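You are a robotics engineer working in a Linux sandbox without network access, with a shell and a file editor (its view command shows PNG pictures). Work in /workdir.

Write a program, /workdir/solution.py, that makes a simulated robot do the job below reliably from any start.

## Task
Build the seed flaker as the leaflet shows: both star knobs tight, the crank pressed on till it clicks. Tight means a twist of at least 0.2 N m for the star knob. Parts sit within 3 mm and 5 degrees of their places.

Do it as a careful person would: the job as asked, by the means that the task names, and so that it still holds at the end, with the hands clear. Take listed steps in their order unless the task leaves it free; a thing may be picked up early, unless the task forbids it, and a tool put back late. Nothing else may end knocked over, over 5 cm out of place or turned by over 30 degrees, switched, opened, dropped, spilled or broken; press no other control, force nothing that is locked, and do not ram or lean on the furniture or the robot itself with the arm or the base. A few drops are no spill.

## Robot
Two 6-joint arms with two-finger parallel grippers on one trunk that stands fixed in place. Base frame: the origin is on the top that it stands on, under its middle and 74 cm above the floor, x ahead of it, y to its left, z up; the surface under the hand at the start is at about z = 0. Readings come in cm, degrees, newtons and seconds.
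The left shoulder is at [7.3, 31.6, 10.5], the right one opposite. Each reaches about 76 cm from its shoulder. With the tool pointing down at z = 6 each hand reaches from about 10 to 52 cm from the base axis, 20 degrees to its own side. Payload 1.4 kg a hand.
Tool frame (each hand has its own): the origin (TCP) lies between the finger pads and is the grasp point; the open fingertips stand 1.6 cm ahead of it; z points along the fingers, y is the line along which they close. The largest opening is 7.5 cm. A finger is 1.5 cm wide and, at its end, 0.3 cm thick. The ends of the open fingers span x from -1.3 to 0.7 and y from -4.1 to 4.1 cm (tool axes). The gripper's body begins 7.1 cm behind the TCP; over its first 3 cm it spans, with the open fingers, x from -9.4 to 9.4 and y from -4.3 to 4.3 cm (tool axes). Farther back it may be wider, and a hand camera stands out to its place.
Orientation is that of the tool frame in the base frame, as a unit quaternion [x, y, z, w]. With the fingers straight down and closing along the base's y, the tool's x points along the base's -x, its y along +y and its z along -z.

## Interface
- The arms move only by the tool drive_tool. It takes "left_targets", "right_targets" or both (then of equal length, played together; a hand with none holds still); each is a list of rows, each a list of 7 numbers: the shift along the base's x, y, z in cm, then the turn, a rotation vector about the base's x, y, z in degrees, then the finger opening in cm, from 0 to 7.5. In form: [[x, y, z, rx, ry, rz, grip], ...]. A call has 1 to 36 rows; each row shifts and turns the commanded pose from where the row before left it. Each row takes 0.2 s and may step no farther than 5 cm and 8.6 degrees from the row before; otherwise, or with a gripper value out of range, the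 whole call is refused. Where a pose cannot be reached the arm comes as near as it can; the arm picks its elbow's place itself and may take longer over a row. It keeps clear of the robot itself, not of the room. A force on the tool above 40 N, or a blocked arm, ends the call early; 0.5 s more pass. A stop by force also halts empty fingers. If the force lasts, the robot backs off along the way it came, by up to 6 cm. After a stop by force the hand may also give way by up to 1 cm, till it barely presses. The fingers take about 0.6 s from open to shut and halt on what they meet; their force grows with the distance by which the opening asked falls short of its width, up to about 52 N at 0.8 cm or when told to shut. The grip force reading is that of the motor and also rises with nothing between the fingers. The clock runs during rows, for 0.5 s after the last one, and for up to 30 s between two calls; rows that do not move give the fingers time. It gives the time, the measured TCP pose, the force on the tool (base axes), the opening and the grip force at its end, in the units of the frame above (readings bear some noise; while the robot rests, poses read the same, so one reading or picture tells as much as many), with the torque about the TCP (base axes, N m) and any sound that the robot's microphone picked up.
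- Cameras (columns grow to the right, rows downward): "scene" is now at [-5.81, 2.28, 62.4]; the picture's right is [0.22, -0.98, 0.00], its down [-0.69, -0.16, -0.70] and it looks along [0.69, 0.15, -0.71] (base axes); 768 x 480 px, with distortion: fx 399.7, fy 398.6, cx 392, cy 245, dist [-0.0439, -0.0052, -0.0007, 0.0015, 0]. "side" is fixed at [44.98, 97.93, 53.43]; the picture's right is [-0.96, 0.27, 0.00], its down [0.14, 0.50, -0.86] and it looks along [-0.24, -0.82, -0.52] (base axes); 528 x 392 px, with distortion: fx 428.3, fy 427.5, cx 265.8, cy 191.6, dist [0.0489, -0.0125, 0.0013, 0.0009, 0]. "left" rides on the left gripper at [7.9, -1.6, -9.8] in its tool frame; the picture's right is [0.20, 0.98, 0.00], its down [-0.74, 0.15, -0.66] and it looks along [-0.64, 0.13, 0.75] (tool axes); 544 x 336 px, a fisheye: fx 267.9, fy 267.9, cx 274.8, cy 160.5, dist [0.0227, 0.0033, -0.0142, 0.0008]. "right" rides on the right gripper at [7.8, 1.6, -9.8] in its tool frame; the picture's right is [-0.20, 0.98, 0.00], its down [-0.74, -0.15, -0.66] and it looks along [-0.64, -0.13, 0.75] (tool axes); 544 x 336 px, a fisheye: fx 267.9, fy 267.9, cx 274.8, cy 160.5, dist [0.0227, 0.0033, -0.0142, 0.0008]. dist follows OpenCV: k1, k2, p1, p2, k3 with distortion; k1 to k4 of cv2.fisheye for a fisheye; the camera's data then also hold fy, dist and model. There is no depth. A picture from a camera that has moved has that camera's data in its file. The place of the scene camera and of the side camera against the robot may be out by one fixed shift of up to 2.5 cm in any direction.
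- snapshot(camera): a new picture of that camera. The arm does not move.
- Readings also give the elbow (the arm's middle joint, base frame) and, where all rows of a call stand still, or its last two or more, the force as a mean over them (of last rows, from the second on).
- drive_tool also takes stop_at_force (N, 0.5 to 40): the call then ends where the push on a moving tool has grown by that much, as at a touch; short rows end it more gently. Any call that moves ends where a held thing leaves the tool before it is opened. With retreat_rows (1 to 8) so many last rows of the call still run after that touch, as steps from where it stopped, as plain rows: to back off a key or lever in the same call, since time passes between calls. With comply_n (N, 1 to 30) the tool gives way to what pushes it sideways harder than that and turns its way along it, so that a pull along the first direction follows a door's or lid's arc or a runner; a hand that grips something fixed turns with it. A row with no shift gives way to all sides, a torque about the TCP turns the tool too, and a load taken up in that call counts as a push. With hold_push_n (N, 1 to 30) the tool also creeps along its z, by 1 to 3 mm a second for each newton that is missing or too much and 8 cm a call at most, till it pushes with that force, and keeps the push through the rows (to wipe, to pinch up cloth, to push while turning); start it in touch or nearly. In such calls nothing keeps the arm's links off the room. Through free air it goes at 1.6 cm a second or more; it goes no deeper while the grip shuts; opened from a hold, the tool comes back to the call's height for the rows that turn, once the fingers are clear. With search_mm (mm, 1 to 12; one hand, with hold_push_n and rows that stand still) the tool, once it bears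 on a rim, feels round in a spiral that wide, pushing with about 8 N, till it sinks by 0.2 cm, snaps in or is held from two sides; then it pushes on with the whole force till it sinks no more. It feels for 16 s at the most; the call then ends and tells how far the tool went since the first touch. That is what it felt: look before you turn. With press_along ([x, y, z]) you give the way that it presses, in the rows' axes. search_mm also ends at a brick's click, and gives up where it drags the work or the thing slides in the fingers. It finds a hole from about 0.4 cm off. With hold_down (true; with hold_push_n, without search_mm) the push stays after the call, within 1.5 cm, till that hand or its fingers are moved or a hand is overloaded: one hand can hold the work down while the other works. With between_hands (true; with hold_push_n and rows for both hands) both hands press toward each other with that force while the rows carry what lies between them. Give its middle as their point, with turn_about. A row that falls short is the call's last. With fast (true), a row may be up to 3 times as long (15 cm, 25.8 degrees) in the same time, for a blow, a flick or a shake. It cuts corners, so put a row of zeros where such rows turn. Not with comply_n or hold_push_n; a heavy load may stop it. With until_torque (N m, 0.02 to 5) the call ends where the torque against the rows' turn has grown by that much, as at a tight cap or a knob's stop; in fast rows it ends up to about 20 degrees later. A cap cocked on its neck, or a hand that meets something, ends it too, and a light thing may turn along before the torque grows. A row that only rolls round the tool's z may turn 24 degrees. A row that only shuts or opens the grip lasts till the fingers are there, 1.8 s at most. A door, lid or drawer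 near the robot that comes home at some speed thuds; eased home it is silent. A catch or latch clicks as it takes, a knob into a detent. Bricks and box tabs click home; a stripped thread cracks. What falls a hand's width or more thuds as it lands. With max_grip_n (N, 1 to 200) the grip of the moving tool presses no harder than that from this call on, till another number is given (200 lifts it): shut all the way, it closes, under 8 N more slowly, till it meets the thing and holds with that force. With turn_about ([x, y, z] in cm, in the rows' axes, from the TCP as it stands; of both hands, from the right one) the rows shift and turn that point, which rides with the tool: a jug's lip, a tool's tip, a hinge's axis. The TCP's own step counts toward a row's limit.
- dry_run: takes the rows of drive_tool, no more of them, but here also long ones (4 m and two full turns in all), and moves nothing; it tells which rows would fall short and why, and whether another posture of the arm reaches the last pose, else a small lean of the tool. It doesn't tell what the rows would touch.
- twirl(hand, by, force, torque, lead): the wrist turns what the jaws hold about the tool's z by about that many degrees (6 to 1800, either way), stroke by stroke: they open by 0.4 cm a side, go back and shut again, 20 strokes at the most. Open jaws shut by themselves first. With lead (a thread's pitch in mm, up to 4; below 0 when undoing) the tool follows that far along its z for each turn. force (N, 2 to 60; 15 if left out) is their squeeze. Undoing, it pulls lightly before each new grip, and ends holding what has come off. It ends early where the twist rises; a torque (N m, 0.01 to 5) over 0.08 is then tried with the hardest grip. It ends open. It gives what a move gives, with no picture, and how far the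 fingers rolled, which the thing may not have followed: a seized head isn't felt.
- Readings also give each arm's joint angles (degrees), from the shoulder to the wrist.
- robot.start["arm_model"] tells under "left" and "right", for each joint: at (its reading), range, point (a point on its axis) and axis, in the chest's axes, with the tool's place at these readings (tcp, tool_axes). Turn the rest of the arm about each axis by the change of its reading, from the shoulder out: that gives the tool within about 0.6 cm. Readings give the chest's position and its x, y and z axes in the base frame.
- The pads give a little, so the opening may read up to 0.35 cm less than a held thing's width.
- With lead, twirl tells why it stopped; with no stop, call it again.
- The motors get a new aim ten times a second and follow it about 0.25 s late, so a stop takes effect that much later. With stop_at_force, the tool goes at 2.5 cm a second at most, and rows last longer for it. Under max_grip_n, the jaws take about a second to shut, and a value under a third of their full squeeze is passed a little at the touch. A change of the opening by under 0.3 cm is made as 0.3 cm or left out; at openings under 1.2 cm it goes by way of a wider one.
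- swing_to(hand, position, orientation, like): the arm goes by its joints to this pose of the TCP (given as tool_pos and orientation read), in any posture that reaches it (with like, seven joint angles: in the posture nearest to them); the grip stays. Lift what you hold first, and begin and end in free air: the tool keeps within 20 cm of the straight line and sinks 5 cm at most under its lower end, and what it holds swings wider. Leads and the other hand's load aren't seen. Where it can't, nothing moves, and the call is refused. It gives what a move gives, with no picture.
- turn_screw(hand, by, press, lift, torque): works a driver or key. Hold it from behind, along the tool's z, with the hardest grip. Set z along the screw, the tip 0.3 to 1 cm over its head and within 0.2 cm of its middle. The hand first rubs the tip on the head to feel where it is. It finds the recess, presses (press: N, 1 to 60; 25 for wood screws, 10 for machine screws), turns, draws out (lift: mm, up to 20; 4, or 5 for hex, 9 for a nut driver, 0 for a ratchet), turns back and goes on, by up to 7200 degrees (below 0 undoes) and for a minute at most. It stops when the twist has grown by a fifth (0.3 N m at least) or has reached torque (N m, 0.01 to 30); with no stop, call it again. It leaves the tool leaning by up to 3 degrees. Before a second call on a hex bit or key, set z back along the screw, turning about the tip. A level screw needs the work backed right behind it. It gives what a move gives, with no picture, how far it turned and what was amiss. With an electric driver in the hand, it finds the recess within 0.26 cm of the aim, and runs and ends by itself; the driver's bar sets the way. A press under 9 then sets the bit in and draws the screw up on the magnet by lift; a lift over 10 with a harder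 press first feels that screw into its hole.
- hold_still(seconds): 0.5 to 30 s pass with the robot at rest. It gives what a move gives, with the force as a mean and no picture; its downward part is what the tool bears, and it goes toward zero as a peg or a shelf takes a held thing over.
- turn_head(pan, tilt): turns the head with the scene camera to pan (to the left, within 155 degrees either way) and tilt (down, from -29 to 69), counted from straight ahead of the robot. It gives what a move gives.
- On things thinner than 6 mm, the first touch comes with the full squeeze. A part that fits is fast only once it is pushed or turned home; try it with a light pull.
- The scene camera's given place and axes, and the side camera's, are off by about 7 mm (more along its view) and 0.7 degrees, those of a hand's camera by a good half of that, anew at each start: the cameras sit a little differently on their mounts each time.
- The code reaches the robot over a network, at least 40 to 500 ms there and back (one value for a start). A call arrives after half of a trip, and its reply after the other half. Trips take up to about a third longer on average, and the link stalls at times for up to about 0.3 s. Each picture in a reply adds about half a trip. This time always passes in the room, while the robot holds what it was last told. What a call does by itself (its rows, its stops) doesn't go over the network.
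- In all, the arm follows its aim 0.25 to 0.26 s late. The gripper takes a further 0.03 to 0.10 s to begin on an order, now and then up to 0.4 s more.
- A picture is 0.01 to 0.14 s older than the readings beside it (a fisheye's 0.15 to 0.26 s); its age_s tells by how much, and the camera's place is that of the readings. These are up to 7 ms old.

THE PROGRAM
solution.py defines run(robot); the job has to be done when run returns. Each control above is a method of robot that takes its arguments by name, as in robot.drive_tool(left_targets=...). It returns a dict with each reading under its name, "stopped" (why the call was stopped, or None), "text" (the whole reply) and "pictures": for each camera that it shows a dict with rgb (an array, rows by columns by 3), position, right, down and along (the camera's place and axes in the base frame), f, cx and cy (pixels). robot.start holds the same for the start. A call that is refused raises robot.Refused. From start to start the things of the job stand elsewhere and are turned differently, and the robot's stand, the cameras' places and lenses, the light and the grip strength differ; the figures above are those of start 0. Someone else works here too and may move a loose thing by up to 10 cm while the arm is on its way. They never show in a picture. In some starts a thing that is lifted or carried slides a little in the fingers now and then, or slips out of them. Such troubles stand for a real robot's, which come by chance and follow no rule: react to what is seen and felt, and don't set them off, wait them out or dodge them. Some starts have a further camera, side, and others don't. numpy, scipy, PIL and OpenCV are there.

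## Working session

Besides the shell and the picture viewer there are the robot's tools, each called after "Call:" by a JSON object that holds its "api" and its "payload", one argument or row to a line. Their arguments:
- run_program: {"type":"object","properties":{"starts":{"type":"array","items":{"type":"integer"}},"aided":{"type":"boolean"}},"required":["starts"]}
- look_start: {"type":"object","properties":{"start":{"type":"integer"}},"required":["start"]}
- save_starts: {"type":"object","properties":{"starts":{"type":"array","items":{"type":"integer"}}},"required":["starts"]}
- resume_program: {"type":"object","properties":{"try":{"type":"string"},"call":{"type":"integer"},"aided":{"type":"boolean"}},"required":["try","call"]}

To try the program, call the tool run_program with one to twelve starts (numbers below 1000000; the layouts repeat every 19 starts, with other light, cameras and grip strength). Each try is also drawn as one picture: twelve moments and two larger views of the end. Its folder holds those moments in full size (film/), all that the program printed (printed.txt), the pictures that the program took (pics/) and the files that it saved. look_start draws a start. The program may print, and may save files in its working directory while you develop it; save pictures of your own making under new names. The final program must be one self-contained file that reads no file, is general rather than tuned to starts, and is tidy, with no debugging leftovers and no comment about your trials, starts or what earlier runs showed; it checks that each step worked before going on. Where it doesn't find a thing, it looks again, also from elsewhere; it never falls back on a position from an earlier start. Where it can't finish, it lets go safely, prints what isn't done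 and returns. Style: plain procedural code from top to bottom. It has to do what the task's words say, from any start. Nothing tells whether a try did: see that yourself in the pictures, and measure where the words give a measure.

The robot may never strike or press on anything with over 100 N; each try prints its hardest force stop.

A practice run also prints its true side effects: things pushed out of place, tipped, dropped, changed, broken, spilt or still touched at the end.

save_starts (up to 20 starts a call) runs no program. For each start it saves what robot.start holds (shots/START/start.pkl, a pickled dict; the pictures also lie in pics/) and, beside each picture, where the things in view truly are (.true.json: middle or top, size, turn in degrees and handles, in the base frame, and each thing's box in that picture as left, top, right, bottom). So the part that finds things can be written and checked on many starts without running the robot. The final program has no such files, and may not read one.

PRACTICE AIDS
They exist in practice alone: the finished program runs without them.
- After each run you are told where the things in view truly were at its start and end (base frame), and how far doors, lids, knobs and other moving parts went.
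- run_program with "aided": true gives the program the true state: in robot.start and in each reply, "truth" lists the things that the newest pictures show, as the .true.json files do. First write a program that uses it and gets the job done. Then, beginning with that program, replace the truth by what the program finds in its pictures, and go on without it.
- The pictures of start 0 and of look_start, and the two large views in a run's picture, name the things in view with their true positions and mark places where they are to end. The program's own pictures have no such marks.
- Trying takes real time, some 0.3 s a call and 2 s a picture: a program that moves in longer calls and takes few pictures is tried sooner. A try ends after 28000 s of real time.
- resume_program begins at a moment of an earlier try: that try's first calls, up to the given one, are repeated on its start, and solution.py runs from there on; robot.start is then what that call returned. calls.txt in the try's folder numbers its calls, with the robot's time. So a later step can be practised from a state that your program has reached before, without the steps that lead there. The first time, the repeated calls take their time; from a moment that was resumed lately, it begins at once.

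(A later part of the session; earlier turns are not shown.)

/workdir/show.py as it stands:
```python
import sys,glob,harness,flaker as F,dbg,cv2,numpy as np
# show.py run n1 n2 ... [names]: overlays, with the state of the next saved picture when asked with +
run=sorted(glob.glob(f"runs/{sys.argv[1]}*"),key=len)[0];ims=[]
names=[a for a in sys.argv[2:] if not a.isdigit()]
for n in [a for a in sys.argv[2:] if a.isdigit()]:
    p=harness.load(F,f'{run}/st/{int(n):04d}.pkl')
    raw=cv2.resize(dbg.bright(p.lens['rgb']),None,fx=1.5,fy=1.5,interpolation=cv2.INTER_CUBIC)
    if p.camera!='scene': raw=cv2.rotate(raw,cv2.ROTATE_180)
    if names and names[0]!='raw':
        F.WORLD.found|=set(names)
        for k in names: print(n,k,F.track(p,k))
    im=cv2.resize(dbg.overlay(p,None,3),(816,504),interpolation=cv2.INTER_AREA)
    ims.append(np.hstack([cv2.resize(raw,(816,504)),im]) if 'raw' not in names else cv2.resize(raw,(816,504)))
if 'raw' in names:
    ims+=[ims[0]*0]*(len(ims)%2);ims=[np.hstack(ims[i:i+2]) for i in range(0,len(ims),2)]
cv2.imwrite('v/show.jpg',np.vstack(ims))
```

View /workdir/v/show.jpg

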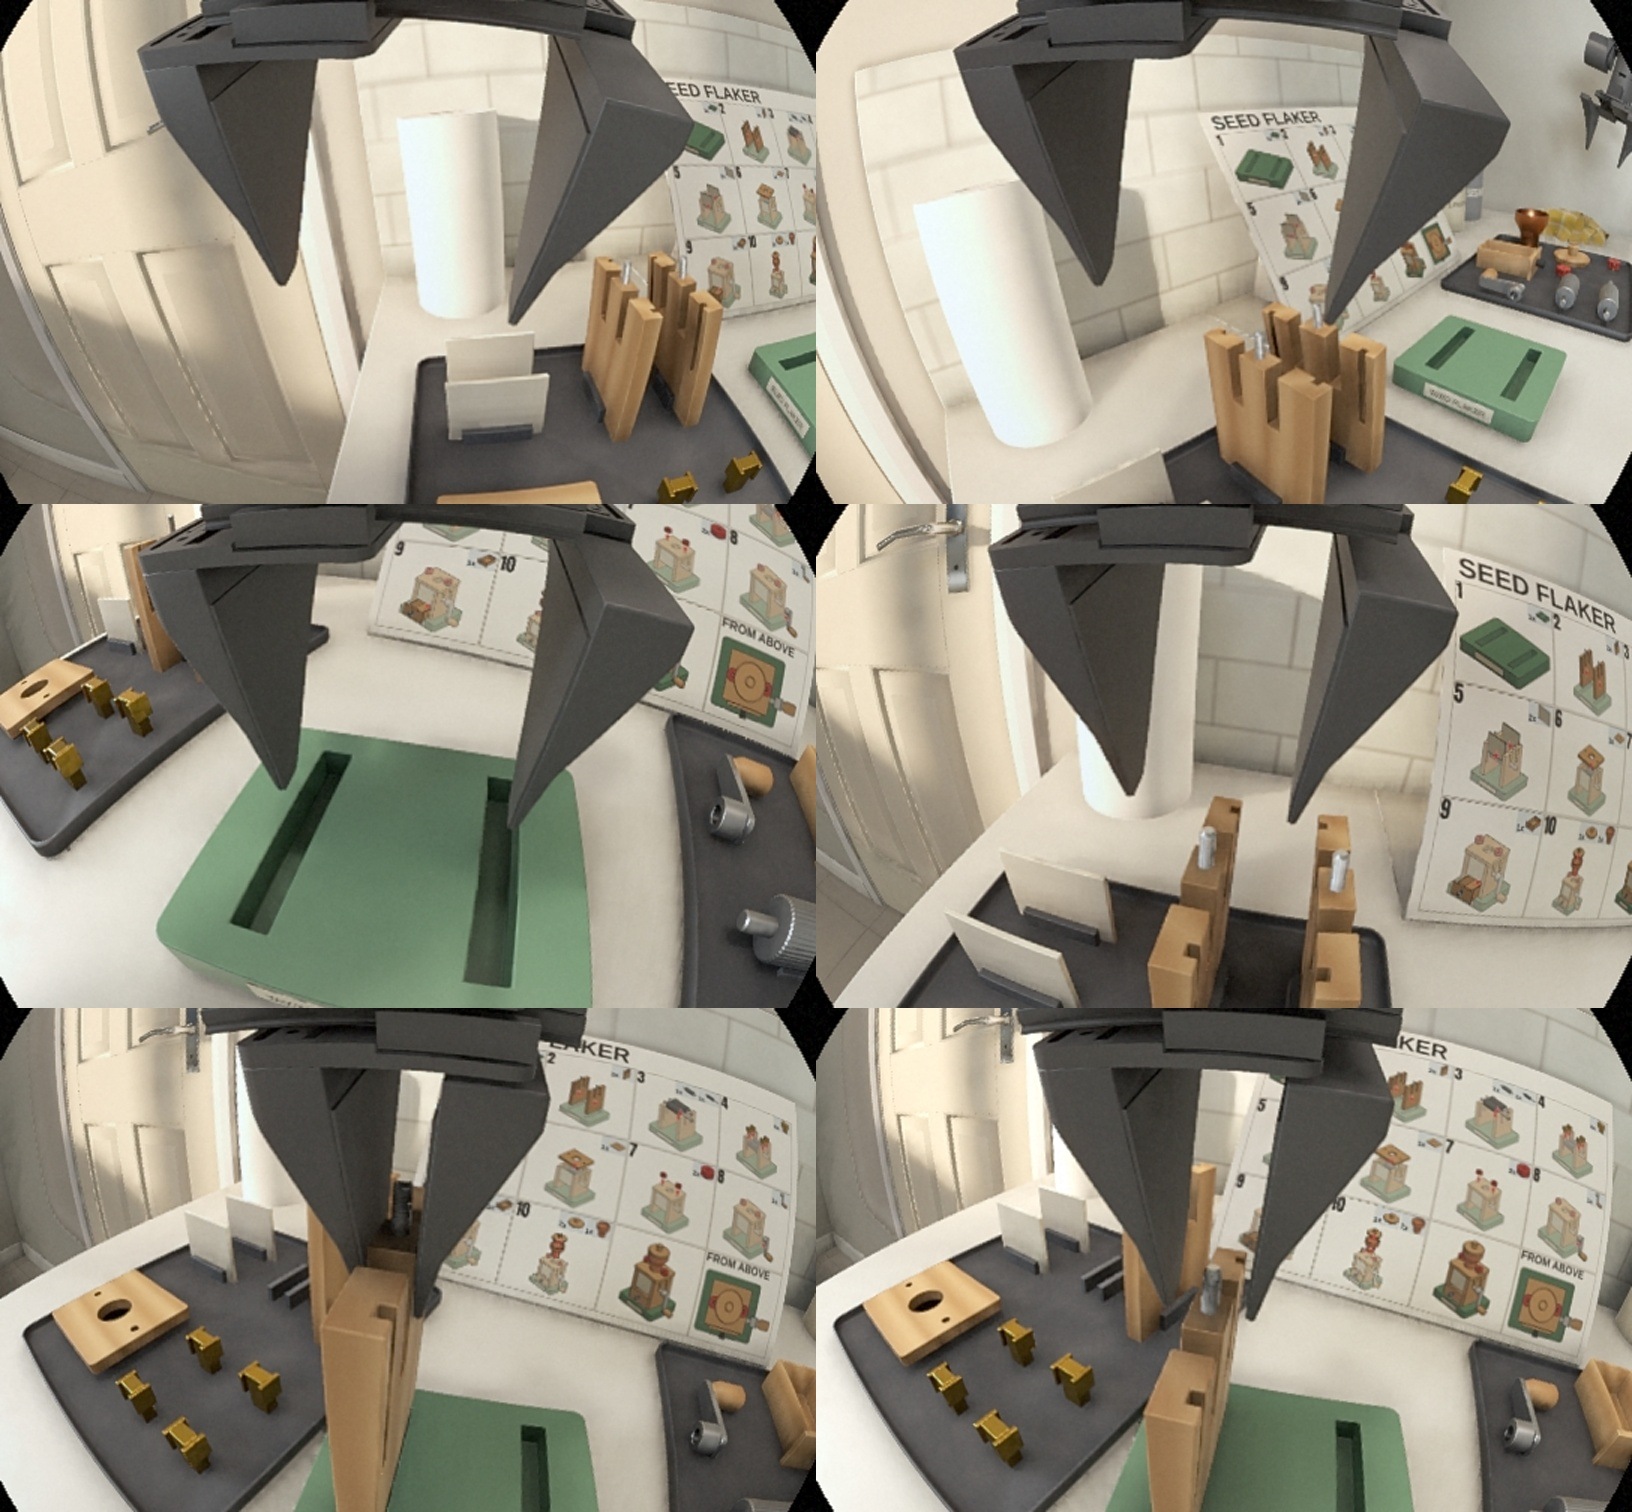

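```bash
cd /workdir; sed -n '/^def track(/,$p' src/40_vision.py
```

```text
def track(picture, name):
    """Refines a part's pose: True if it was seen, False if it isn't where believed, None if out of sight."""
    fit, holder = measure(picture, name), WORLD.nodes[name].parent
    remote = holder in HANDS and holder != picture.camera
    loose, slip = (holder, (4 * PLAY, pose(holder))) if remote else (name, slip_of(name))
    enough = 15 if remote or name in WORLD.seats else 6
    if fit is not None and fit.amount > enough and (fit.quality < 0.72 or not fit.good):
        wide = measure(picture, name, spread_of(name, *slip))
        if wide is not None and wide.good and wide.quality > fit.quality + 0.12 and wide.amount > 0.7 * fit.amount:
            loosen(loose, *slip)
            fit = wide
    if fit is not None and fit.good:
        learn(name, picture.eye, fit.T, fit.information, fit.pull)
    return fit and fit.good


def track_all(picture, names):
    """Tracks the parts, the large ones first, as they steady the camera's pose for the small ones."""
    eye = pose(picture.eye)[:3, 3]
    order = sorted(names, key=lambda name: (norm(pose(name)[:3, 3] - eye) / shape_of(name)["radius"], name))
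    return {name: track(picture, name) for name in order}


def track_fingers(picture):
    """Refines the place of a hand's camera from the edges of its fingers."""
    hand, both = picture.camera, new_shape()
    for shape, T in gripper_bodies(at(), WORLD.arms[hand].width)[:2]:
        both["edges"].append(np.c_[apply(T, shape["edges"][:, :3]), shape["edges"][:, 3:]])
        for solid in shape["solids"][:2]:
            add_solid(both, apply(T, solid), None)
    fit = fitted(picture, finished(both), pose(hand), doubt(hand, picture.eye), NOTHING)
    if fit is not None and fit.quality > 0.4:
        learn(hand, picture.eye, fit.T, fit.information * 0.5, fit.pull * 0.5)


def floor_under(points):
    """The height of the tray or the top under these points."""
    heights = np.zeros(np.shape(points)[:-1])
    for tray in WORLD.trays:
        heights[(np.abs(apply(inv(tray.T), points)[..., :2]) < tray.half).all(-1)] = 0.4
    return heights


def placings(picture, name, places, rests):
    """The most promising resting poses of a part over these places, by its colours and edges."""
    shape, camera, lens = shape_of(name), pose(picture.eye), picture.lens
    back, tints = inv(camera), sorted(set(shape["tints"]))
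    colours, layers = np.array([colour_map(picture, t) for t in tints]), np.searchsorted(tints, shape["tints"])
    places = places + floor_under(places)[:, None] * UP
    found, covers = [], screens(picture)
    for rest in rests:
        middles = places + apply(rest, shape["middle"])[2] * UP
        uv = to_pixels(lens, apply(back, middles))
        halo = int(shape["radius"] * 0.3 * lens["f"] / np.median(norm(middles - camera[:3, 3], axis=1))) * 2 + 3
        near = in_view(lens, uv) & (look_up(cv2.blur(colours.max(0), (halo, halo))[None], uv, 0) > 0.15)
        near[near] = unhidden(middles[near], camera[:3, 3], covers)
        period = shape["period"] if abs(rest[2, 2]) > 0.99 else 360
        yaws = np.linspace(0, period, int(period * RAD * shape["radius"] / 1.0) + 1, endpoint=False)
        cells = np.floor(places[near, :2] / 12) @ (1, 100)
        for cell, yaw in product(np.unique(cells), yaws):
            group = places[near][cells == cell]
            T = at(yaw=yaw) @ rest
            shifts = (group @ back[:3, :3].T)[:, None].astype(np.float32)
            uv = to_pixels(lens, apply(back @ T, shape["spots"]).astype(np.float32) + shifts)
            tinted = look_up(colours, uv, layers).mean(1)
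            kept = tinted > max(0.3, 0.6 * tinted.max())
            if not kept.any():
                continue
            group, shifts, tinted, middle = group[kept], shifts[kept], tinted[kept], frame(group[kept].mean(0)) @ T
            eye = apply(inv(middle), camera[:3, 3])
            edges = outline(shape, eye)
            edges = edges[::1 + len(edges) // 160]
            edges = edges[~behind(shape, edges[:, :3], eye, -0.03)]
            _, normals, weights, _ = projected(lens, back @ middle, edges)
            uv = to_pixels(lens, apply(back @ T, edges[:, :3]).astype(np.float32) + shifts)
            maps = edge_maps(picture, 0.3 * lens["f"] / norm(eye))
            merit = look_up(maps, uv, layer_of(normals)) @ weights / weights.sum() + 0.4 * tinted
            for _ in range(2):
                i = merit.argmax()
                found.append((merit[i], frame(group[i]) @ T))
                merit[norm(group - group[i], axis=1) < 1.5] = 0
    best = []
    for _, T in sorted(found, key=lambda pair: -pair[0]):
        if (len(best) < min(4 + 4 * len(rests), 40)
                and all(norm(twist_of(inv(T) @ before) / (1, 1, 0.5, 25, 25, 25)) > 1 for before in best)):
            best.append(T)
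    return best


def evidence(picture, name):
    """How much the picture speaks for the part being where it is believed, or against it."""
    fit = measure(picture, name)
    if fit is None:
        return 0, None
    return (fit.quality + 0.5 * min(fit.colour, 0.8) - 0.004 * fit.surprise - 0.92) * np.sqrt(fit.amount), fit


def middle_of(name):
    return apply(pose(name), shape_of(name)["middle"])


def set_resting(name, T, sigma):
    set_node(name, None, T, sigma, at(*apply(T, shape_of(name)["middle"])))


def laid_flat(T, rest):
    """The pose nearest to T that has the height and the slant of rest."""
    return at(*T[:2, 3], rest[2, 3], yaw_of(T @ inv(rest))) @ frame(turn=rest[:3, :3])


def grid(middle, half):
    """Places half a centimetre apart in a rectangle on the top."""
    return np.stack(np.meshgrid(*[np.arange(-h, h, 0.5) + m for m, h in zip(middle, half)], 0), -1).reshape(-1, 3)


def search(pictures, name, places, rests=None, lean=RESTING):
    """Looks for a part over these places, as laid out or resting in these ways, and starts it afresh if it is there.

    lean tells how far it may be from resting just so.
    """
    WORLD.found.discard(name)
    rests = rests or shape_of(name)["laid_out"]
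    for part in WORLD.found:
        shape = shape_of(part)
        local = apply(inv(pose(part)), places + middle_of(part)[2] * UP) - shape["middle"]
        places = places[(np.abs(local) > np.ptp(shape["points"], axis=0) / 2 + 0.7).any(1)]
    hopes = []
    for picture in pictures:
        for T in placings(picture, name, places, rests):
            set_resting(name, T, lean + SLIDING * 0.5)
            merit, fit = evidence(picture, name)
            if merit > 0:
                seen = pose(picture.eye) @ fit.T
                hopes.append((merit, laid_flat(seen, T) if lean is RESTING else seen, picture))
    best, best_merit, tried = None, 0.5, []
    for merit, T, source in sorted(hopes, key=lambda hope: -hope[0]):
        if (len(tried) > min(4 + 2 * len(rests), 20)
                or any(norm(twist_of(inv(T) @ before) / (1, 1, 1, 15, 15, 15)) < 0.4 for before in tried)
                or any(gap(shape_of(name), T, shape_of(part), pose(part)) < -3 * lean[2] or
                       norm(apply(T, shape_of(name)["middle"]) - middle_of(part)) < 2.2 for part in WORLD.found)):
            continue
        tried.append(T)
        set_resting(name, T, lean + SLIDING * 0.3)
        merit += sum(evidence(picture, name)[0] for picture in pictures if picture is not source)
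        if merit > best_merit:
            best, best_merit = (T, source), merit
    if best is None:
        return False
    set_resting(name, best[0], lean + SLIDING * 0.4)
    WORLD.found.add(name)
    for picture in sorted(pictures, key=lambda picture: picture is not best[1]):
        track(picture, name)
    return best_merit


def label_side(picture):
    """Above zero if the picture shows the foot's label at its front or none at its back, else below."""
    T, eye, vote = pose("foot"), pose(picture.eye), 0
    for s in (-1, 1):
        points = apply(T, corners(np.linspace(-2.4, 2.4, 9), [s * 6.55], (0.95, 1.3, 1.65)))
        uv = to_pixels(picture.lens, apply(inv(eye), points))
        shown = in_view(picture.lens, uv) & unhidden(points, eye[:3, 3], screens(picture))
        if shown.any():
            area = cv2.contourArea(cv2.convexHull(uv[shown].astype(np.float32)))
            green = look_up(colour_map(picture, "green")[None], uv[shown], 0).mean()
            vote += s * (green - 0.5) * np.sqrt(area)
    return vote


def stripe_vote(picture, name, T):
    """From 1 if the picture shows the part's telltale stripe where the pose T would have it, to -1 if it shows none."""
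    body, points, flank, normal = TELLTALES[kind_of(name)]
    camera, across = pose(picture.eye), corners([0], np.arange(-8, 9) * flank / 5, [0])
    eye = apply(inv(T), camera[:3, 3])
    uv = to_pixels(picture.lens, apply(inv(camera) @ T, points[:, None] + across))
    shown = (in_view(picture.lens, uv).all(1) & (norm(uv[:, 0] - uv[:, 5], axis=1) > 2.5)
             & ~behind(body, points, eye, 0)
             & unhidden(apply(T, points), camera[:3, 3], screens(picture, name)))
    if shown.sum() < 3:
        return 0
    profile = np.median(np.log(sample(picture.image, uv[shown]).mean(2) + 0.02), axis=0)
    first, second = profile[5:-5] - profile[:-10], profile[5:-5] - profile[10:]
    contrast = (np.minimum(np.abs(first), np.abs(second)) * (first * second > 0)).max()
    frontal = (eye - points) @ normal / norm(eye - points, axis=1)
    return np.clip(contrast / 0.1 - 1.6, -1, 1) * np.mean(np.clip(frontal / 0.35 - 1, 0, 1) * shown)


def find_trays(picture):
    """The two dark trays on the bright top, the left one first; none if one of them doesn't show."""
    xs, ys, eye = np.arange(0, 72, 0.25), np.arange(-50, 90, 0.25), pose(picture.eye)
    points = np.stack(np.meshgrid(xs, ys, 0.7), -1)[:, :, 0]
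    uv = to_pixels(picture.lens, apply(inv(eye), points))
    shown = in_view(picture.lens, uv)
    shown[shown] = unhidden(points[shown], eye[:3, 3], (picture.robot[1], picture.robot[2]))
    colours = sample(picture.image, uv)
    colours /= np.percentile(colours[shown], 80, axis=0)
    grey = np.ptp(np.log(colours + 0.02), axis=2) < 0.35
    dark = (np.clip((0.52 - colours.mean(2)) / 0.15, -1, 1) * (grey & shown)).astype(np.float32)
    around = np.stack(np.meshgrid(*[np.arange(-22, 22.1, 0.25)] * 2, 0), -1)[:, :, 0]
    trays = []
    for half, side in zip(TRAY_HALVES, (1, -1)):
        tries = []
        for yaw in range(-20, 21):
            outside = (np.abs(apply(at(yaw=-yaw), around)[..., :2]) - half).max(2)
            rim = -outside * np.exp(-0.5 * outside ** 2)
            merit = cv2.filter2D(dark, -1, rim / np.abs(rim).sum(), borderType=cv2.BORDER_CONSTANT)
            merit[side * (ys - 20) < 0] = 0
            tries.append((merit.max(), *points.reshape(-1, 3)[merit.argmax(), :2], 0, yaw))
        log("tray", np.round(max(tries), 2))
        if max(tries)[0] < 0.3:
            return []
        trays.append(SimpleNamespace(T=at(*max(tries)[1:]), half=half))
    return trays
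```

```bash
cd /workdir; grep -n "^23 " runs/044_start51/log.txt | tr '|' '\n' | cut -c1-100 | paste -sd'|' | cut -c1-3500; python3 show.py 044_start51 4 10 13 16 raw
```

```text
68:23 pic right|69:23     drawer  q0.79 c0.76 s1 a30 |70:23     hopper  q0.75 c0.98 s1 a26 |71:23     foot  q0.86 c0.96 s0 a8 |72:23     lid  q0.73 c0.98 s1 a19 |73:23     knob 1  q0.94 c0.96 s1 a20 |74:23     knob 2  q0.89 c0.96 s0 a11 |75:23 tray [ 0.71 36.   48.    0.   -1.  ]|76:23 tray [  0.85  35.75 -12.75   0.     0.  ]|77:23     block 1  q0.73 c0.77 s7 a28 |78:23     block 1  q0.68 c0.89 s1 a17 |79:23     block 1 wide q0.68 c0.93 s0 a17 |80:23     block 1  q0.61 c0.90 s1 a16 |81:23     block 1 wide q0.72 c0.89 s1 a17 |82:23     block 1  q0.59 c0.77 s0 a7 |83:23     block 1 wide q0.66 c0.84 s0 a7 |84:23     block 2  q0.76 c0.75 s0 a25 |85:23     block 2  q0.64 c0.87 s3 a17 |86:23     block 2 wide q0.71 c0.82 s1 a17 |87:23     block 2  q0.46 c0.72 s1 a21 BAD|88:23     block 2 wide q0.71 c0.77 s3 a22 |89:23     block 2  q0.63 c0.68 s0 a8 |90:23     block 2 wide q0.65 c0.68 s0 a7 |91:23     block 3  q0.79 c0.94 s0 a24 |92:23     block 3  q0.70 c0.86 s3 a15 |93:23     block 3 wide q0.63 c0.82 s0 a12 |94:23     block 3  q0.63 c0.77 s0 a14 |95:23     block 3 wide q0.64 c0.77 s0 a14 |96:23     block 3  q0.61 c0.86 s0 a7 |97:23     block 3 wide q0.63 c0.85 s0 a7 |98:23     block 4  q0.75 c0.74 s0 a25 |99:23     block 4  q0.58 c0.66 s5 a10 |100:23     block 4 wide q0.67 c0.75 s1 a11 |101:23     block 4  q0.60 c0.70 s1 a14 |102:23     block 4 wide q0.63 c0.64 s0 a14 |103:23     block 4  q0.64 c0.86 s0 a7 |104:23     block 4 wide q0.67 c0.85 s0 a7 |105:23     long roller  q0.81 c0.88 s1 a33 |106:23     long roller  q0.97 c0.95 s2 a10 |107:23     long roller  q0.50 c0.94 s0 a18 BAD|108:23     long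 roller wide q0.59 c0.91 s0 a17 |109:23     long roller  q0.63 c0.98 s2 a22 |110:23     long roller wide q0.66 c0.98 s0 a22 |111:23     long roller  q0.70 c0.96 s2 a22 |112:23     long roller wide q0.77 c0.96 s0 a24 |113:23     short roller  q0.83 c0.93 s0 a18 |114:23     short roller  q0.46 c0.95 s0 a19 BAD|115:23     short roller wide q0.86 c0.91 s1 a18 |116:23     short roller  q0.60 c0.92 s3 a24 |117:23     short roller wide q0.69 c0.94 s0 a24 |118:23     short roller  q0.86 c0.97 s0 a17 |119:23     crank  q0.89 c0.98 s0 a20 |120:23     crank  q0.80 c0.63 s0 a16 |121:23     crank  q0.83 c0.66 s0 a5 |122:23     crank  q0.86 c0.85 s0 a13 |123:23     crank  q0.81 c0.95 s0 a15 |124:23     panel 1  q0.74 c0.79 s0 a8 |125:23     panel 1  q0.86 c0.24 s2 a15 |126:23     panel 1  q0.78 c0.24 s1 a12 |127:23     panel 1  q0.81 c0.29 s1 a17 |128:23 label -15.909360011971353 {'foot': 7, 'knob 1': 3, 'knob 2': 4, 'hopper': 3, 'side 1': 0, 'si
```

View /workdir/v/show.jpg

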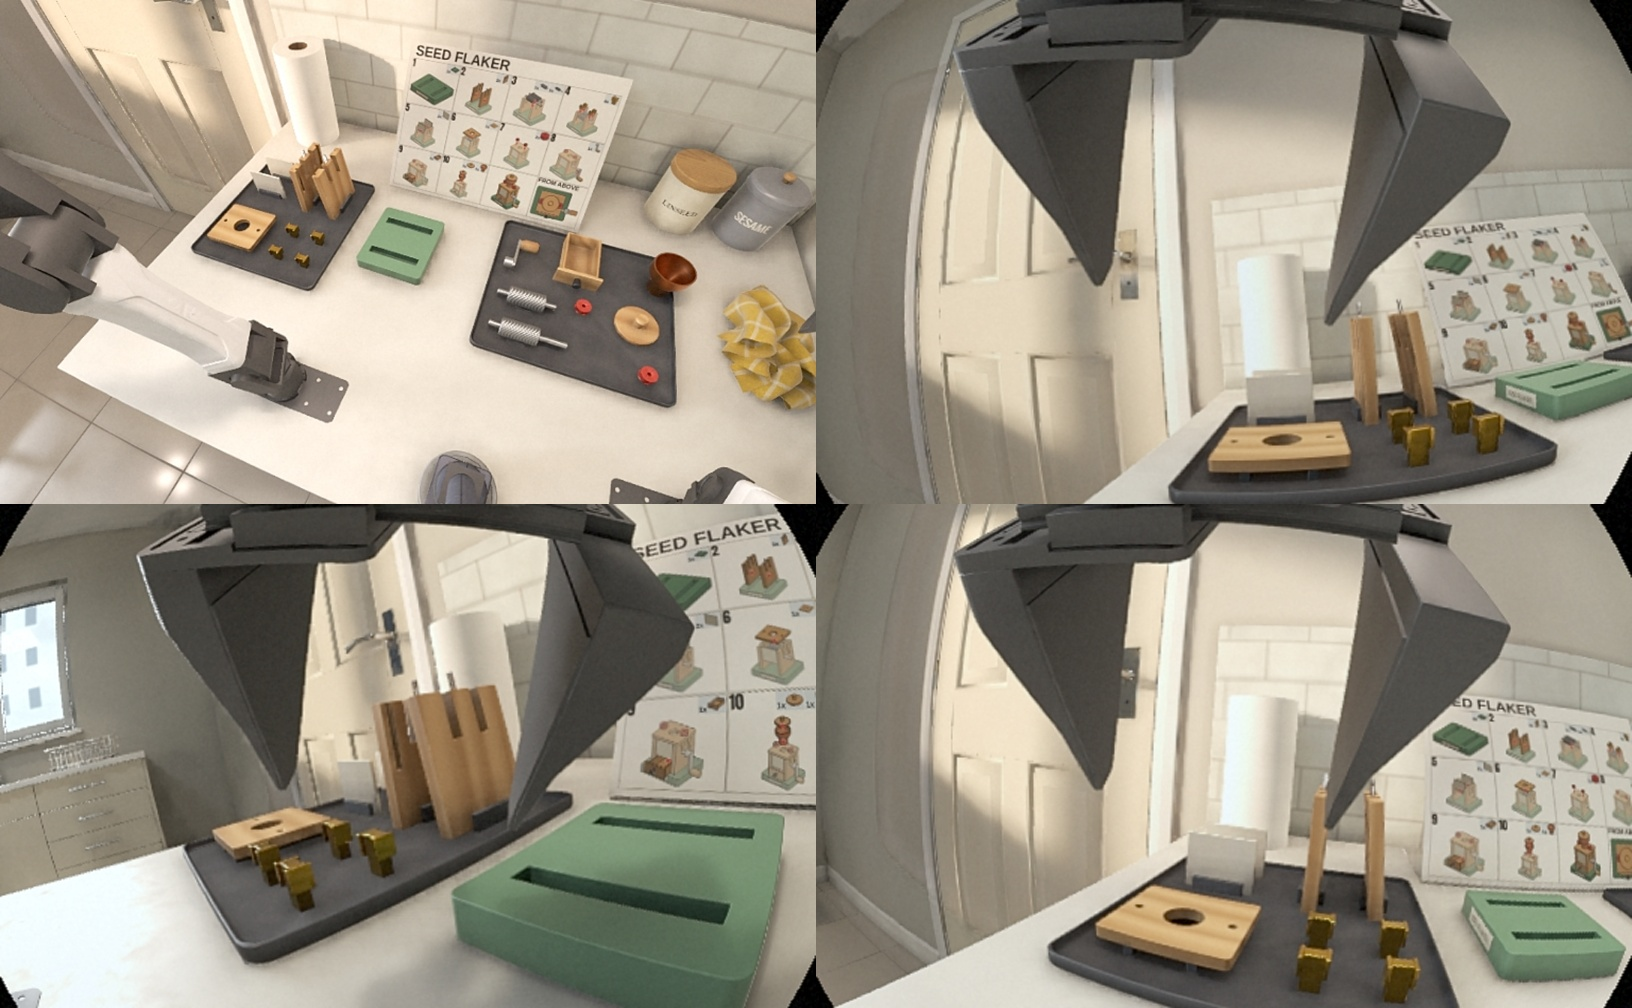

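```bash
cd /workdir; cat harness.py; ls runs/044_start51/st | head -20; sed -n '1,/^def track(/p' src/40_vision.py
```

```text
"""Development wrapper: logs calls and pictures, keeps checkpoints."""
import sys,os,pickle,time,copy
sys.path.insert(0,'/workdir')
import numpy as np, cv2
np.set_printoptions(precision=2,suppress=True,linewidth=170)
LOST=2
class Spy:
    def __init__(s,robot,F,n0=0):
        s.r=robot;s.start=robot.start;s.Refused=robot.Refused;s.n=n0;s.F=F;s.log=open('log.txt','w');s.t0=time.time();s.tr=0;s.rec=[]
    def __getattr__(s,k):
        def f(**a):
            t=time.time();o=getattr(s.r,k)(**a);s.n+=1;s.tr+=time.time()-t
            if k=='drive_tool':
                W=s.F.WORLD;s.rec.append((s.n,{h:(s.F.joints_for(W.arms[h],W.arms[h].aim),s.F.joints_for(W.arms[h],s.F.read_tool(o,h)),W.arms[h].holds,o[h+'_wrist_force'],o[h+'_wrist_torque']) for h in('left','right') if h+'_targets' in a},sys._getframe(3).f_code.co_name));pickle.dump(s.rec,open('rec.pkl','wb'))
            if k=='dry_run': pass
            elif k=='snapshot':
                s.say('pic',a['camera'])
            else:
                hs=[h for h in('left','right') if h+'_targets' in a or a.get('hand')==h]
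                s.say(k,{x:(len(y) if 'targets' in x else y) for x,y in a.items()},'t=%.0f'%o['time'],*[(o[h+'_tool_pos'],o[h+'_wrist_force'],o[h+'_grip_width']) for h in hs],o['stopped'] or '',
                      {x:y for x,y in o.items() if not x.startswith(('left_','right_','chest','head')) and 'allow a turn' not in x and x not in('time','stopped','text','pictures','truth')} or '')
            return o
        return f
    def say(s,*a): print(s.n,*a,file=s.log,flush=True)
def state(F): return {k:v for k,v in vars(F.WORLD).items() if k not in('robot','reply')}
def attach(robot,F,resume=None,keep=True):
    n0=0
    if resume:
        n0,st=pickle.load(open(resume,'rb'))
    spy=Spy(robot,F,n0);os.makedirs('st',exist_ok=True)
    dev=F.developed
    def developed(camera,raw):
        p=dev(camera,raw);p.n=spy.n
        if keep: pickle.dump((camera,{**raw,'rgb':cv2.imencode('.png',raw['rgb'])[1]},state(F)),open('st/%04d.pkl'%spy.n,'wb'))
        return p
    F.developed=developed
    me=F.measure
    def measure(p,name,slip=0):
        f=me(p,name,slip)
        if f is not None and sys._getframe(1).f_code.co_name=='track':
            spy.say('   ',name,'wide' if np.ndim(slip) else '','q%.2f c%.2f s%.0f a%.0f'%(f.quality,f.colour,f.surprise,f.amount),'' if f.good else 'BAD')
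        return f
    F.measure=measure
    gl=F.glance
    def glance(hand,names):
        o=gl(hand,names);spy.say('saw',{k:v if v is None else bool(v) for k,v in o.items()});return o
    F.glance=glance
    def check(tag):
        pickle.dump((spy.n,state(F)),open('ck_%s.pkl'%tag.replace(' ','_'),'wb'));spy.say('CHECK',tag)
    spy.check=check;F.log=spy.say
    if resume:
        vars(F.WORLD).update(st,robot=spy)
    return spy
def load(F,fn):
    camera,raw,st=pickle.load(open(fn,'rb'));raw['rgb']=cv2.imdecode(raw['rgb'],1);vars(F.WORLD).update(st)
    return F.developed(camera,raw)
SETS=[['side 1','block 2','panel 2','knob 1','hopper'],['side 2','long roller','panel 1','crank','lid'],['short roller','block 1','top','knob 2','drawer'],
      ['side 1','block 3','panel 1','crank','lid'],['long roller','block 4','top','knob 1','drawer','hopper'],['side 2','block 1','panel 2','knob 2','drawer','lid']]
def slot():
    for i in range(999):
        try: os.mkdir('/workdir/v/slot%d'%i);return i
        except FileExistsError: pass
def dropper(r,F,names):
    """Lets each of these parts fall once, early in its carry."""
    names=list(names);r.say('DROPS',names)
    def drive_tool(**a):
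        real=Spy.__getattr__(r,'drive_tool')
        for h in F.HANDS:
            rows=a.get(h+'_targets');n=F.WORLD.arms[h].holds
            if rows and n in names and len(rows)>11 and rows[0][6]==0:
                names.remove(n);w=min(7.5,F.WORLD.arms[h].width+2.5)
                rows=[list(x) for x in rows[:7]]+[[0]*6+[0]]*3
                for x in rows[3:7]: x[6]=w
                rows[7]=[0]*6+[w]
                o=real(**{h+'_targets':rows});o=real(**{h+'_targets':[[0]*7]});o['stopped']='dropped on purpose';F.WORLD.adrift.add(h);return o
        return real(**a)
    r.drive_tool=drive_tool
def full(robot,F,resume=None,drops=False):
    """Runs the job with logs, and a checkpoint after each step and each mishap."""
    import traceback
    cv2.setNumThreads(1)
    r=attach(robot,F,resume);drops and dropper(r,F,SETS[slot()%len(SETS)] if drops is True else drops);per=F.persist;rec=F.recover;c0=time.process_time()
    def persist(step,*a,**k):
        if resume and (step is F.survey or (a and a[0] in F.WORLD.seats) or (step is F.slide_foot and 'foot' in F.WORLD.seats)): return
        try: per(step,*a,**k)
        except (F.Trouble,RuntimeError) as e:
            if not(drops and a and F.kind_of(a[0]) in('block','panel','knob','crank','drawer')): raise
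            r.say('TROUBLE SKIP',a[0],e);fails.clear();r.check("skip "+a[0]);rec(False)
            for h in F.HANDS:
                if F.WORLD.arms[h].holds: F.put_aside(h)
            return
        r.check(str(a[0]) if a else step.__name__)
        r.say('TIME wall %.0f robot %.0f cpu %.0f'%(time.time()-r.t0,r.tr,time.process_time()-c0))
    def recover(afresh):
        r.check("t%d"%r.n);rec(afresh)
    lf=F.look_for;fails=[]
    def look_for(*a):
        try: return lf(*a)
        except F.Trouble:
            fails.append(a)
            if len(fails)>=LOST: raise RuntimeError('lost')
            raise
    F.persist=persist;F.recover=recover;F.look_for=look_for
    if resume: F.begin=lambda r:None
    try: F.run(r)
    except Exception: print(traceback.format_exc()[-600:]);r.check('crash');r.say('TROUBLE crash',traceback.format_exc()[-300:].replace('\n',' '))
    print(r.n,'calls, wall %.0f cpu %.0f'%(time.time()-r.t0,time.process_time()-c0))
0004.pkl
0007.pkl
0010.pkl
0013.pkl
0016.pkl
0019.pkl
0021.pkl
0023.pkl
0025.pkl
0027.pkl
0029.pkl
0031.pkl
0033.pkl
0035.pkl
0037.pkl
0039.pkl
0041.pkl
0043.pkl
0045.pkl
0047.pkl
# ------------------------------------------------------------------------------------------ seeing
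# A colour is a range of log(red / green), of log(green / blue) and of brightness.

COLOURS = {"green": ((-0.9, -0.15), (0.1, 0.7), (0.08, 1)), "red": ((0.65, 3), (-0.3, 0.45), (0.12, 1)),
           "copper": ((0.5, 1.7), (0.4, 2), (0.06, 0.85)), "wood": ((0.17, 0.65), (0.22, 1.0), (0.14, 1.1)),
           "brass": ((0.08, 0.55), (0.65, 3), (0.05, 1.1)), "steel": ((-0.13, 0.13), (-0.16, 0.16), (0.1, 1.1)),
           "cream": ((-0.08, 0.14), (-0.05, 0.3), (0.36, 1.1))}
DIRECTIONS = 8
TRAY_HALVES = np.array([(15.5, 14.3), (15.5, 16.8)])
SOFT_EDGES = {"long": 0.1, "short": 0.1, "crank": 0.08, "lid": 0.06}
NOTHING = [], np.zeros((0, 4))


def to_pixels(lens, q):
    x, y, z, k = q[..., 0], q[..., 1], q[..., 2], lens["dist"]
    if lens["model"] == "fisheye":
        r = np.hypot(x, y) + 1e-9
        t = np.arctan2(r, z)
        s = t * t
        s = np.where(t < 1.3, t * (1 + s * (k[0] + s * (k[1] + s * (k[2] + s * k[3])))), 9) / r
        u, v = x * s, y * s
    else:
        a, b = np.clip(x / np.maximum(z, 0.01), -1.6, 1.6), np.clip(y / np.maximum(z, 0.01), -1.6, 1.6)
        s = a * a + b * b
        gain = 1 + s * (k[0] + s * (k[1] + s * k[4]))
        u = a * gain + 2 * k[2] * a * b + k[3] * (s + 2 * a * a)
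        v = b * gain + k[2] * (s + 2 * b * b) + 2 * k[3] * a * b
    return np.stack([lens["f"] * u + lens["cx"], lens["fy"] * v + lens["cy"]], -1)


def in_view(lens, uv):
    """Which pixels show the room, not the lens's rim or the gripper's own body."""
    rows, columns = lens["rgb"].shape[:2]
    u, v = uv[..., 0], uv[..., 1]
    inside = (u > 4) & (u < columns - 5) & (v > 4) & (v < rows - 5)
    if lens["model"] == "fisheye":
        inside &= (np.hypot(u - lens["cx"], v - lens["cy"]) < 275) & (v < 250)
    return inside


def sample(image, uv):
    places = uv.reshape(len(uv), -1, 2).astype(np.float32)
    values = cv2.remap(image, places, None, cv2.INTER_LINEAR, borderMode=cv2.BORDER_REPLICATE)
    return values.reshape(uv.shape[:-1] + image.shape[2:])


def look_up(maps, uv, layer):
    _, rows, columns = maps.shape
    u = np.clip(uv[..., 0] + 0.5, 0, columns - 1).astype(np.int32)
    v = np.clip(uv[..., 1] + 0.5, 0, rows - 1).astype(np.int32)
    return maps.ravel()[(layer * rows + v) * columns + u]


def take(camera):
    raw = WORLD.robot.snapshot(camera=camera)["pictures"][camera]
    if camera in HANDS:
        note_tool(camera, read_camera(raw) @ inv(WORLD.arms[camera].mount))
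    return developed(camera, raw)


def developed(camera, raw):
    eye = camera + " eye"
    if camera not in HANDS and (eye not in WORLD.nodes or norm(twist_of(inv(WORLD.head) @ read_camera(raw))) > 0.1):
        WORLD.head = read_camera(raw)
        set_node(eye, None, WORLD.head, [1.3, 1.3, 1.5, 0.7, 0.7, 0.7])
    image = cv2.GaussianBlur(raw["rgb"].astype(np.float32) / 255, (0, 0), 0.7)
    return SimpleNamespace(camera=camera, eye=eye, lens=raw, image=image, maps={}, robot=robot_screens(camera),
                           taken_from=pose(eye))


def keep(picture, slot):
    """Gives the picture a node of its own, so that it can still be used when the camera has moved on."""
    set_node(f"picture {slot}", picture.eye, at())
    picture.eye = f"picture {slot}"
    hand_over(picture.eye, None)
    return picture


def colour_map(picture, colour):
    """How well each pixel has that colour, once the cast of the light is taken out."""
    if "hues" not in picture.maps:
        logs = np.log(picture.image + 0.02)
        hues = logs[..., :2] - logs[..., 1:]
        grey = (np.abs(hues) < 0.25).all(2) & (picture.image.max(2) < 0.97) & (picture.image[..., 1] > 0.15)
        cast = np.median(hues[grey], axis=0) if grey.any() else 0
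        picture.maps["hues"] = np.dstack([hues - cast, picture.image.max(2)])
    if colour not in picture.maps:
        low, high = np.array(COLOURS[colour], np.float32).T
        inside = np.minimum(picture.maps["hues"] - low, high - picture.maps["hues"]).min(2)
        picture.maps[colour] = np.clip(inside / 0.08 + 0.6, 0, 1)
        if colour == "cream":
            picture.maps[colour] *= 0.4 + 0.6 * tray_map(picture)
        if colour == "steel":
            root = np.sqrt(picture.image[..., 1])
            grain = cv2.blur(np.abs(root - cv2.GaussianBlur(root, (0, 0), 2)), (7, 7))
            picture.maps[colour] *= np.clip(grain / 0.008 - 0.5, 0, 1)
    return picture.maps[colour]


def tray_map(picture):
    """Where the trays are in the picture: only against them does a pale colour tell much."""
    mask = np.zeros(picture.image.shape[:2], np.float32)
    for tray in WORLD.trays:
        xs, ys = (np.linspace(0.8 - h, h - 0.8, 9) for h in tray.half)
        uv = to_pixels(picture.lens, apply(inv(pose(picture.eye)) @ tray.T, corners(xs, ys, [0.7]))).reshape(9, 9, 2)
        for i, j in product(range(8), repeat=2):
            cell = uv[i:i + 2, j:j + 2].reshape(4, 2)[[0, 1, 3, 2]]
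            if np.abs(cell).max() < 1000:
                cv2.fillConvexPoly(mask, cell.astype(np.int32), 1)
    return mask


def edge_maps(picture, radius):
    """For each direction of the normal, how clear an edge runs within about radius pixels."""
    if "edges" not in picture.maps:
        root = np.sqrt(picture.image + 0.01)
        gx, gy = cv2.Sobel(root, -1, 1, 0, scale=0.25), cv2.Sobel(root, -1, 0, 1, scale=0.25)
        xx, xy, yy = (cv2.transform(a * b, np.ones((1, 3))) for a, b in ((gx, gx), (gx, gy), (gy, gy)))
        layers = []
        for k in range(DIRECTIONS):
            c, s = (float(x) for x in heading(180 * k / DIRECTIONS)[:2])
            across = xx * c * c + 2 * xy * c * s + yy * s * s
            strength = np.sqrt(np.abs(across))
            clear = np.maximum(strength - 1.5 * np.sqrt(np.abs(xx + yy - across)) - 0.012, 0)
            step = np.array([round(s * 1.3), round(c * 1.3)])
            crest = strength >= np.maximum(np.roll(strength, step, (0, 1)), np.roll(strength, -step, (0, 1)))
            layers.append(crest * clear / (clear + 0.03))
        picture.maps["edges"] = layers
    radius = min((1, 2, 4, 8), key=lambda r: abs(np.log(r / radius)))
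    if radius not in picture.maps:
        disc = cv2.getStructuringElement(cv2.MORPH_ELLIPSE, (2 * int(radius * 0.8 + 0.5) + 1,) * 2)
        maps = np.array([cv2.GaussianBlur(cv2.dilate(m, disc), (0, 0), radius * 0.6) for m in picture.maps["edges"]])
        maps[:, [0, -1]] = maps[:, :, [0, -1]] = 0.2
        picture.maps[radius] = maps
    return picture.maps[radius]


def layer_of(normals):
    return np.round(np.arctan2(normals[..., 1], normals[..., 0]) / np.pi * DIRECTIONS).astype(int) % DIRECTIONS


def gripper_bodies(T, width):
    return [(FINGERS[s], T @ at(y=s * width / 2)) for s in (-1, 1)] + [(PALM, T)]


def link_balls(hand, q):
    """Balls that cover the arm up to the gripper: rows of middle and radius."""
    arm = WORLD.arms[hand]
    _, points, axes = chain(arm, q + arm.errors[:6])
    path = [points[0] - 2 * UP] + [points[1] + (points[2] - points[1]) * s for s in (0, 0.25, 0.5, 0.75, 1)]
    path += [points[2] + (points[3] - points[2]) * s for s in (0.25, 0.5, 0.75, 1)]
    path += [points[4] - 6 * axes[4] * arm.axes[4, 0], points[4], points[5]]
    return np.c_[np.array(path), [6, 6, 5, 4.5, 5, 6, 6.5, 5.5, 5, 5, 5, 4.5, 4.5]]


def robot_screens(camera):
    """What of the robot may hide things from that camera: bodies with how much to grow them, and balls."""
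    own, bodies, balls = [], [], [np.zeros((0, 4))]
    for hand in HANDS:
        q = WORLD.arms[hand].q
        gripper = gripper_bodies(true_tool(hand, q), WORLD.arms[hand].width)
        if hand == camera:
            own = [(shape, T, 0.07) for shape, T in gripper[:2]]
        else:
            bodies += [(shape, T, 0.15) for shape, T in gripper]
            balls.append(link_balls(hand, q))
    return own, bodies, np.vstack(balls)


def part_screens(skip=()):
    return [(shape_of(name), pose(name), -0.03) for name in sorted(WORLD.found) if name not in skip]


def screens(picture, name=None):
    """All that may hide that part in the picture."""
    own, bodies, balls = picture.robot
    change = pose(picture.eye) @ inv(picture.taken_from)
    return [(shape, change @ T, grow) for shape, T, grow in own] + bodies + part_screens([name]), balls


def unhidden(points, eye, covers):
    """Which of the points, in the base frame, can be seen from eye."""
    bodies, balls = covers
    rays = points - eye
    lengths = norm(rays, axis=1)
    rays = rays / lengths[:, None]
    middles = np.vstack([balls[:, :3]] + [apply(T, shape["middle"]) for shape, T, _ in bodies]) - eye
    radii = np.r_[balls[:, 3], [shape["radius"] + 0.2 for shape, _, _ in bodies]][:, None]
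    along = np.clip(middles @ rays.T, 0, lengths)
    crossed = (middles ** 2).sum(1)[:, None] - 2 * along * (middles @ rays.T) + along ** 2 < radii ** 2
    free = ~crossed[:len(balls)].any(0)
    for near, (shape, T, grow) in zip(crossed[len(balls):], bodies):
        near = near & free
        if near.any():
            back = inv(T)
            free[near] = ~behind(shape, apply(back, points[near]), apply(back, eye), grow)
    return free


def edges_in_sight(lens, camera_pose, shape, T, covers):
    eye = apply(inv(T), camera_pose[:3, 3])
    edges = outline(shape, eye)
    edges = edges[in_view(lens, to_pixels(lens, apply(inv(camera_pose) @ T, edges[:, :3])))]
    edges = edges[~behind(shape, edges[:, :3], eye, -0.03)]
    return edges[unhidden(apply(T, edges[:, :3]), camera_pose[:3, 3], covers)]


def projected(lens, T, edges):
    """Pixels, normals and weights of edge points, and how the pixels move with a twist of the shape."""
    R, points = T[:3, :3], edges[:, :3]
    q = apply(T, points)
    uvs = to_pixels(lens, q + np.vstack([np.zeros(3), R.T * 0.01])[:, None])
    slopes = (uvs[1:] - uvs[0]).transpose(1, 2, 0) / 0.01
    moves = np.concatenate([slopes, np.cross(points[:, None], slopes) * RAD], 2)
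    along = np.einsum("nij,nj->ni", slopes, edges[:, 3:6])
    scale = norm(along, axis=1) + 1e-9
    normals = along[:, ::-1] * (-1, 1) / scale[:, None]
    return uvs[0], normals, np.minimum(scale * 0.05, 3 * edges[:, 6]), moves


def edge_offsets(picture, uv, normals, slack):
    """How far along each normal the nearest clear edge lies, and how clear it is."""
    radius = max(2.5, round(2.5 * slack)) + 1
    steps = np.arange(-radius, radius + 0.1, 0.5)
    line_points = uv[:, None] + normals[:, None] * steps[:, None]
    aside = (normals[:, ::-1] * (-1.3, 1.3))[:, None]
    profile = sum(sample(picture.image, line_points + k * aside) for k in (-1, 0, 1)) / 3
    slope = norm(profile[:, 4:] - profile[:, :-4], axis=2) / (2 * np.sqrt(profile.mean((1, 2)) + 0.01))[:, None]
    left, mid, right, steps = slope[:, :-2], slope[:, 1:-1], slope[:, 2:], steps[3:-3]
    merit = (mid >= left) * (mid > right) * (mid > 0.015) * mid / (mid + 0.06) * np.exp(-0.5 * (steps / slack) ** 2)
    best = np.arange(len(uv)), merit.argmax(1)
    a, b, c = left[best], mid[best], right[best]
    misses = steps[best[1]] + 0.5 * np.clip(0.5 * (a - c) / np.minimum(a - 2 * b + c, -1e-6), -0.5, 0.5)
    return misses, (merit[best] > 0) * b * b / (b * b + 0.04 ** 2)


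def rough_twists(picture, T, edges, cover):
    """The few twists, as likely as cover allows, that lay the edges best on those of the picture."""
    uv, normals, weights, moves = projected(picture.lens, T, edges[::1 + len(edges) // 140])
    across = np.einsum("ni,nij->nj", normals, moves)
    weights, layers, sure = weights / weights.sum(), layer_of(normals), inv(cover)
    metric = across.T @ (across * weights[:, None])
    size = np.sqrt(np.trace(metric @ cover))
    best, count = np.zeros((1, 6)), 1200 if size > 4 else 300
    while size > 0.6:
        spread = np.linalg.cholesky(inv(sure + metric * 2 / size ** 2) if len(best) > 1 else cover * 1.5)
        tries = np.vstack([best, best[WORLD.dice.integers(len(best), size=count)]
                           + WORLD.dice.normal(size=(count, 6)) @ spread.T])
        places = uv + (tries @ moves.reshape(-1, 6).T).reshape(len(tries), -1, 2)
        merit = look_up(edge_maps(picture, size * 0.55), places, layers) @ weights
        merit -= 0.004 * np.einsum("ni,ni->n", tries @ sure, tries)
        best, size = [], size * 0.65
        for _ in range(10):
            best.append(tries[merit.argmax()])
            apart = tries - best[-1]
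            merit[np.einsum("ni,ni->n", apart @ metric, apart) < max(size * 0.6, 0.8) ** 2] -= 9
        best = np.array(best)
    return best[:3]


def snapped(picture, T, edges, cover, start, slacks):
    """Draws the edges onto those of the picture, beginning at the pose start."""
    sure, now = inv(cover), start
    uv, normals = projected(picture.lens, now, edges)[:2]
    across = np.abs(normals @ uv.T - (normals * uv).sum(1)[:, None])
    gaps = (uv ** 2).sum(1) - 2 * uv @ uv.T + (uv ** 2).sum(1)[:, None]
    crowded = ((across > 0.7) & (across < 2.8) & (gaps < 30) & (np.abs(normals @ normals.T) > 0.97)).any(1)
    for slack in slacks:
        uv, normals, weights, moves = projected(picture.lens, now, edges)
        weights = weights * np.where(crowded, 0.3, 1)
        misses, clear = edge_offsets(picture, uv, normals, slack)
        across = np.einsum("ni,nij->nj", normals, moves)
        trust = weights * clear / (1 + (misses / (0.7 * slack)) ** 2) / (0.5 * slack) ** 2
        information, pull = across.T @ (across * trust[:, None]), across.T @ (trust * misses)
        step = np.linalg.solve(information + sure, pull - sure @ twist_of(inv(T) @ now))
        now = now @ twist(step)
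    hits = weights * np.minimum(clear * 2, 1) * np.exp(-0.5 * ((misses - across @ step) / 0.8) ** 2)
    moved = twist_of(inv(T) @ now)
    return SimpleNamespace(T=now, information=information, pull=pull - information @ step, amount=weights.sum(),
                           quality=hits.sum() / weights.sum(), surprise=moved @ sure @ moved,
                           edges=edges, hits=hits / weights)


def fitted(picture, shape, T, cover, covers):
    """The best fit of a shape that is believed at T in the base frame, or None if too little of it shows."""
    camera, cover = pose(picture.eye), cover + np.eye(6) * 1e-5
    seen = inv(camera) @ T
    edges = edges_in_sight(picture.lens, camera, shape, T, covers)
    if len(edges) < 12:
        return None
    fits = [snapped(picture, seen, edges, cover, seen @ twist(x), (1.3, 1.1, 0.9))
            for x in rough_twists(picture, seen, edges, cover)]
    best = max(fits, key=lambda fit: fit.quality - 0.004 * fit.surprise)
    edges = edges_in_sight(picture.lens, camera, shape, camera @ best.T, covers)
    return snapped(picture, seen, edges, cover, best.T, (1.0, 0.9, 0.9)) if len(edges) >= 12 else None


def colour_share(picture, shape, T, covers):
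    """How much of what shows of the shape has its colour."""
    points = apply(T, shape["spots"])
    uv = to_pixels(picture.lens, apply(inv(pose(picture.eye)), points))
    shown = in_view(picture.lens, uv) & unhidden(points, pose(picture.eye)[:3, 3], covers)
    values = [look_up(colour_map(picture, tint)[None], pixel, 0)
              for tint, pixel, ok in zip(shape["tints"], uv, shown) if ok]
    return (sum(values) + 0.6) / (len(values) + 1)


def measure(picture, name, slip=0):
    """Fits a part in the picture, or gives None if too little of it shows; slip is a further covariance."""
    shape, covers = shape_of(name), screens(picture, name)
    fit = fitted(picture, shape, pose(name), doubt(name, picture.eye) + slip, covers)
    if fit is None or fit.amount < 3:
        return None
    fit.colour = colour_share(picture, shape, pose(picture.eye) @ fit.T, covers)
    fit.quality += SOFT_EDGES.get(kind_of(name), 0)
    fit.good = fit.quality > (0.55 if fit.colour > 0.3 else 0.66) and fit.surprise < 50
    return fit


def slip_of(name):
    """How a part may have shifted unseen: in the fingers, in its seat or on the top."""
    parent = WORLD.nodes[name].parent
    if parent in HANDS:
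        return IN_FINGERS, pose(parent) @ at(z=1)
    if parent == "foot":
        axes = frame(pose(name)[:3, 3], pose("foot")[:3, :3])
        if name in WORLD.seats:
            return (0.06, 0.06, 0.02, 0.7, 0.7, 0.5), axes
        return np.r_[0.06 + 0.3 * np.abs(PLACES[name].way), 1.5, 1.5, 0.7], axes
    tips = pose(name)[2, 2] < 0.998 or kind_of(name) in ("side", "panel")
    return SLIDING * 0.7 + LEANING * 0.5 * tips, at(*middle_of(name))


def track(picture, name):
```

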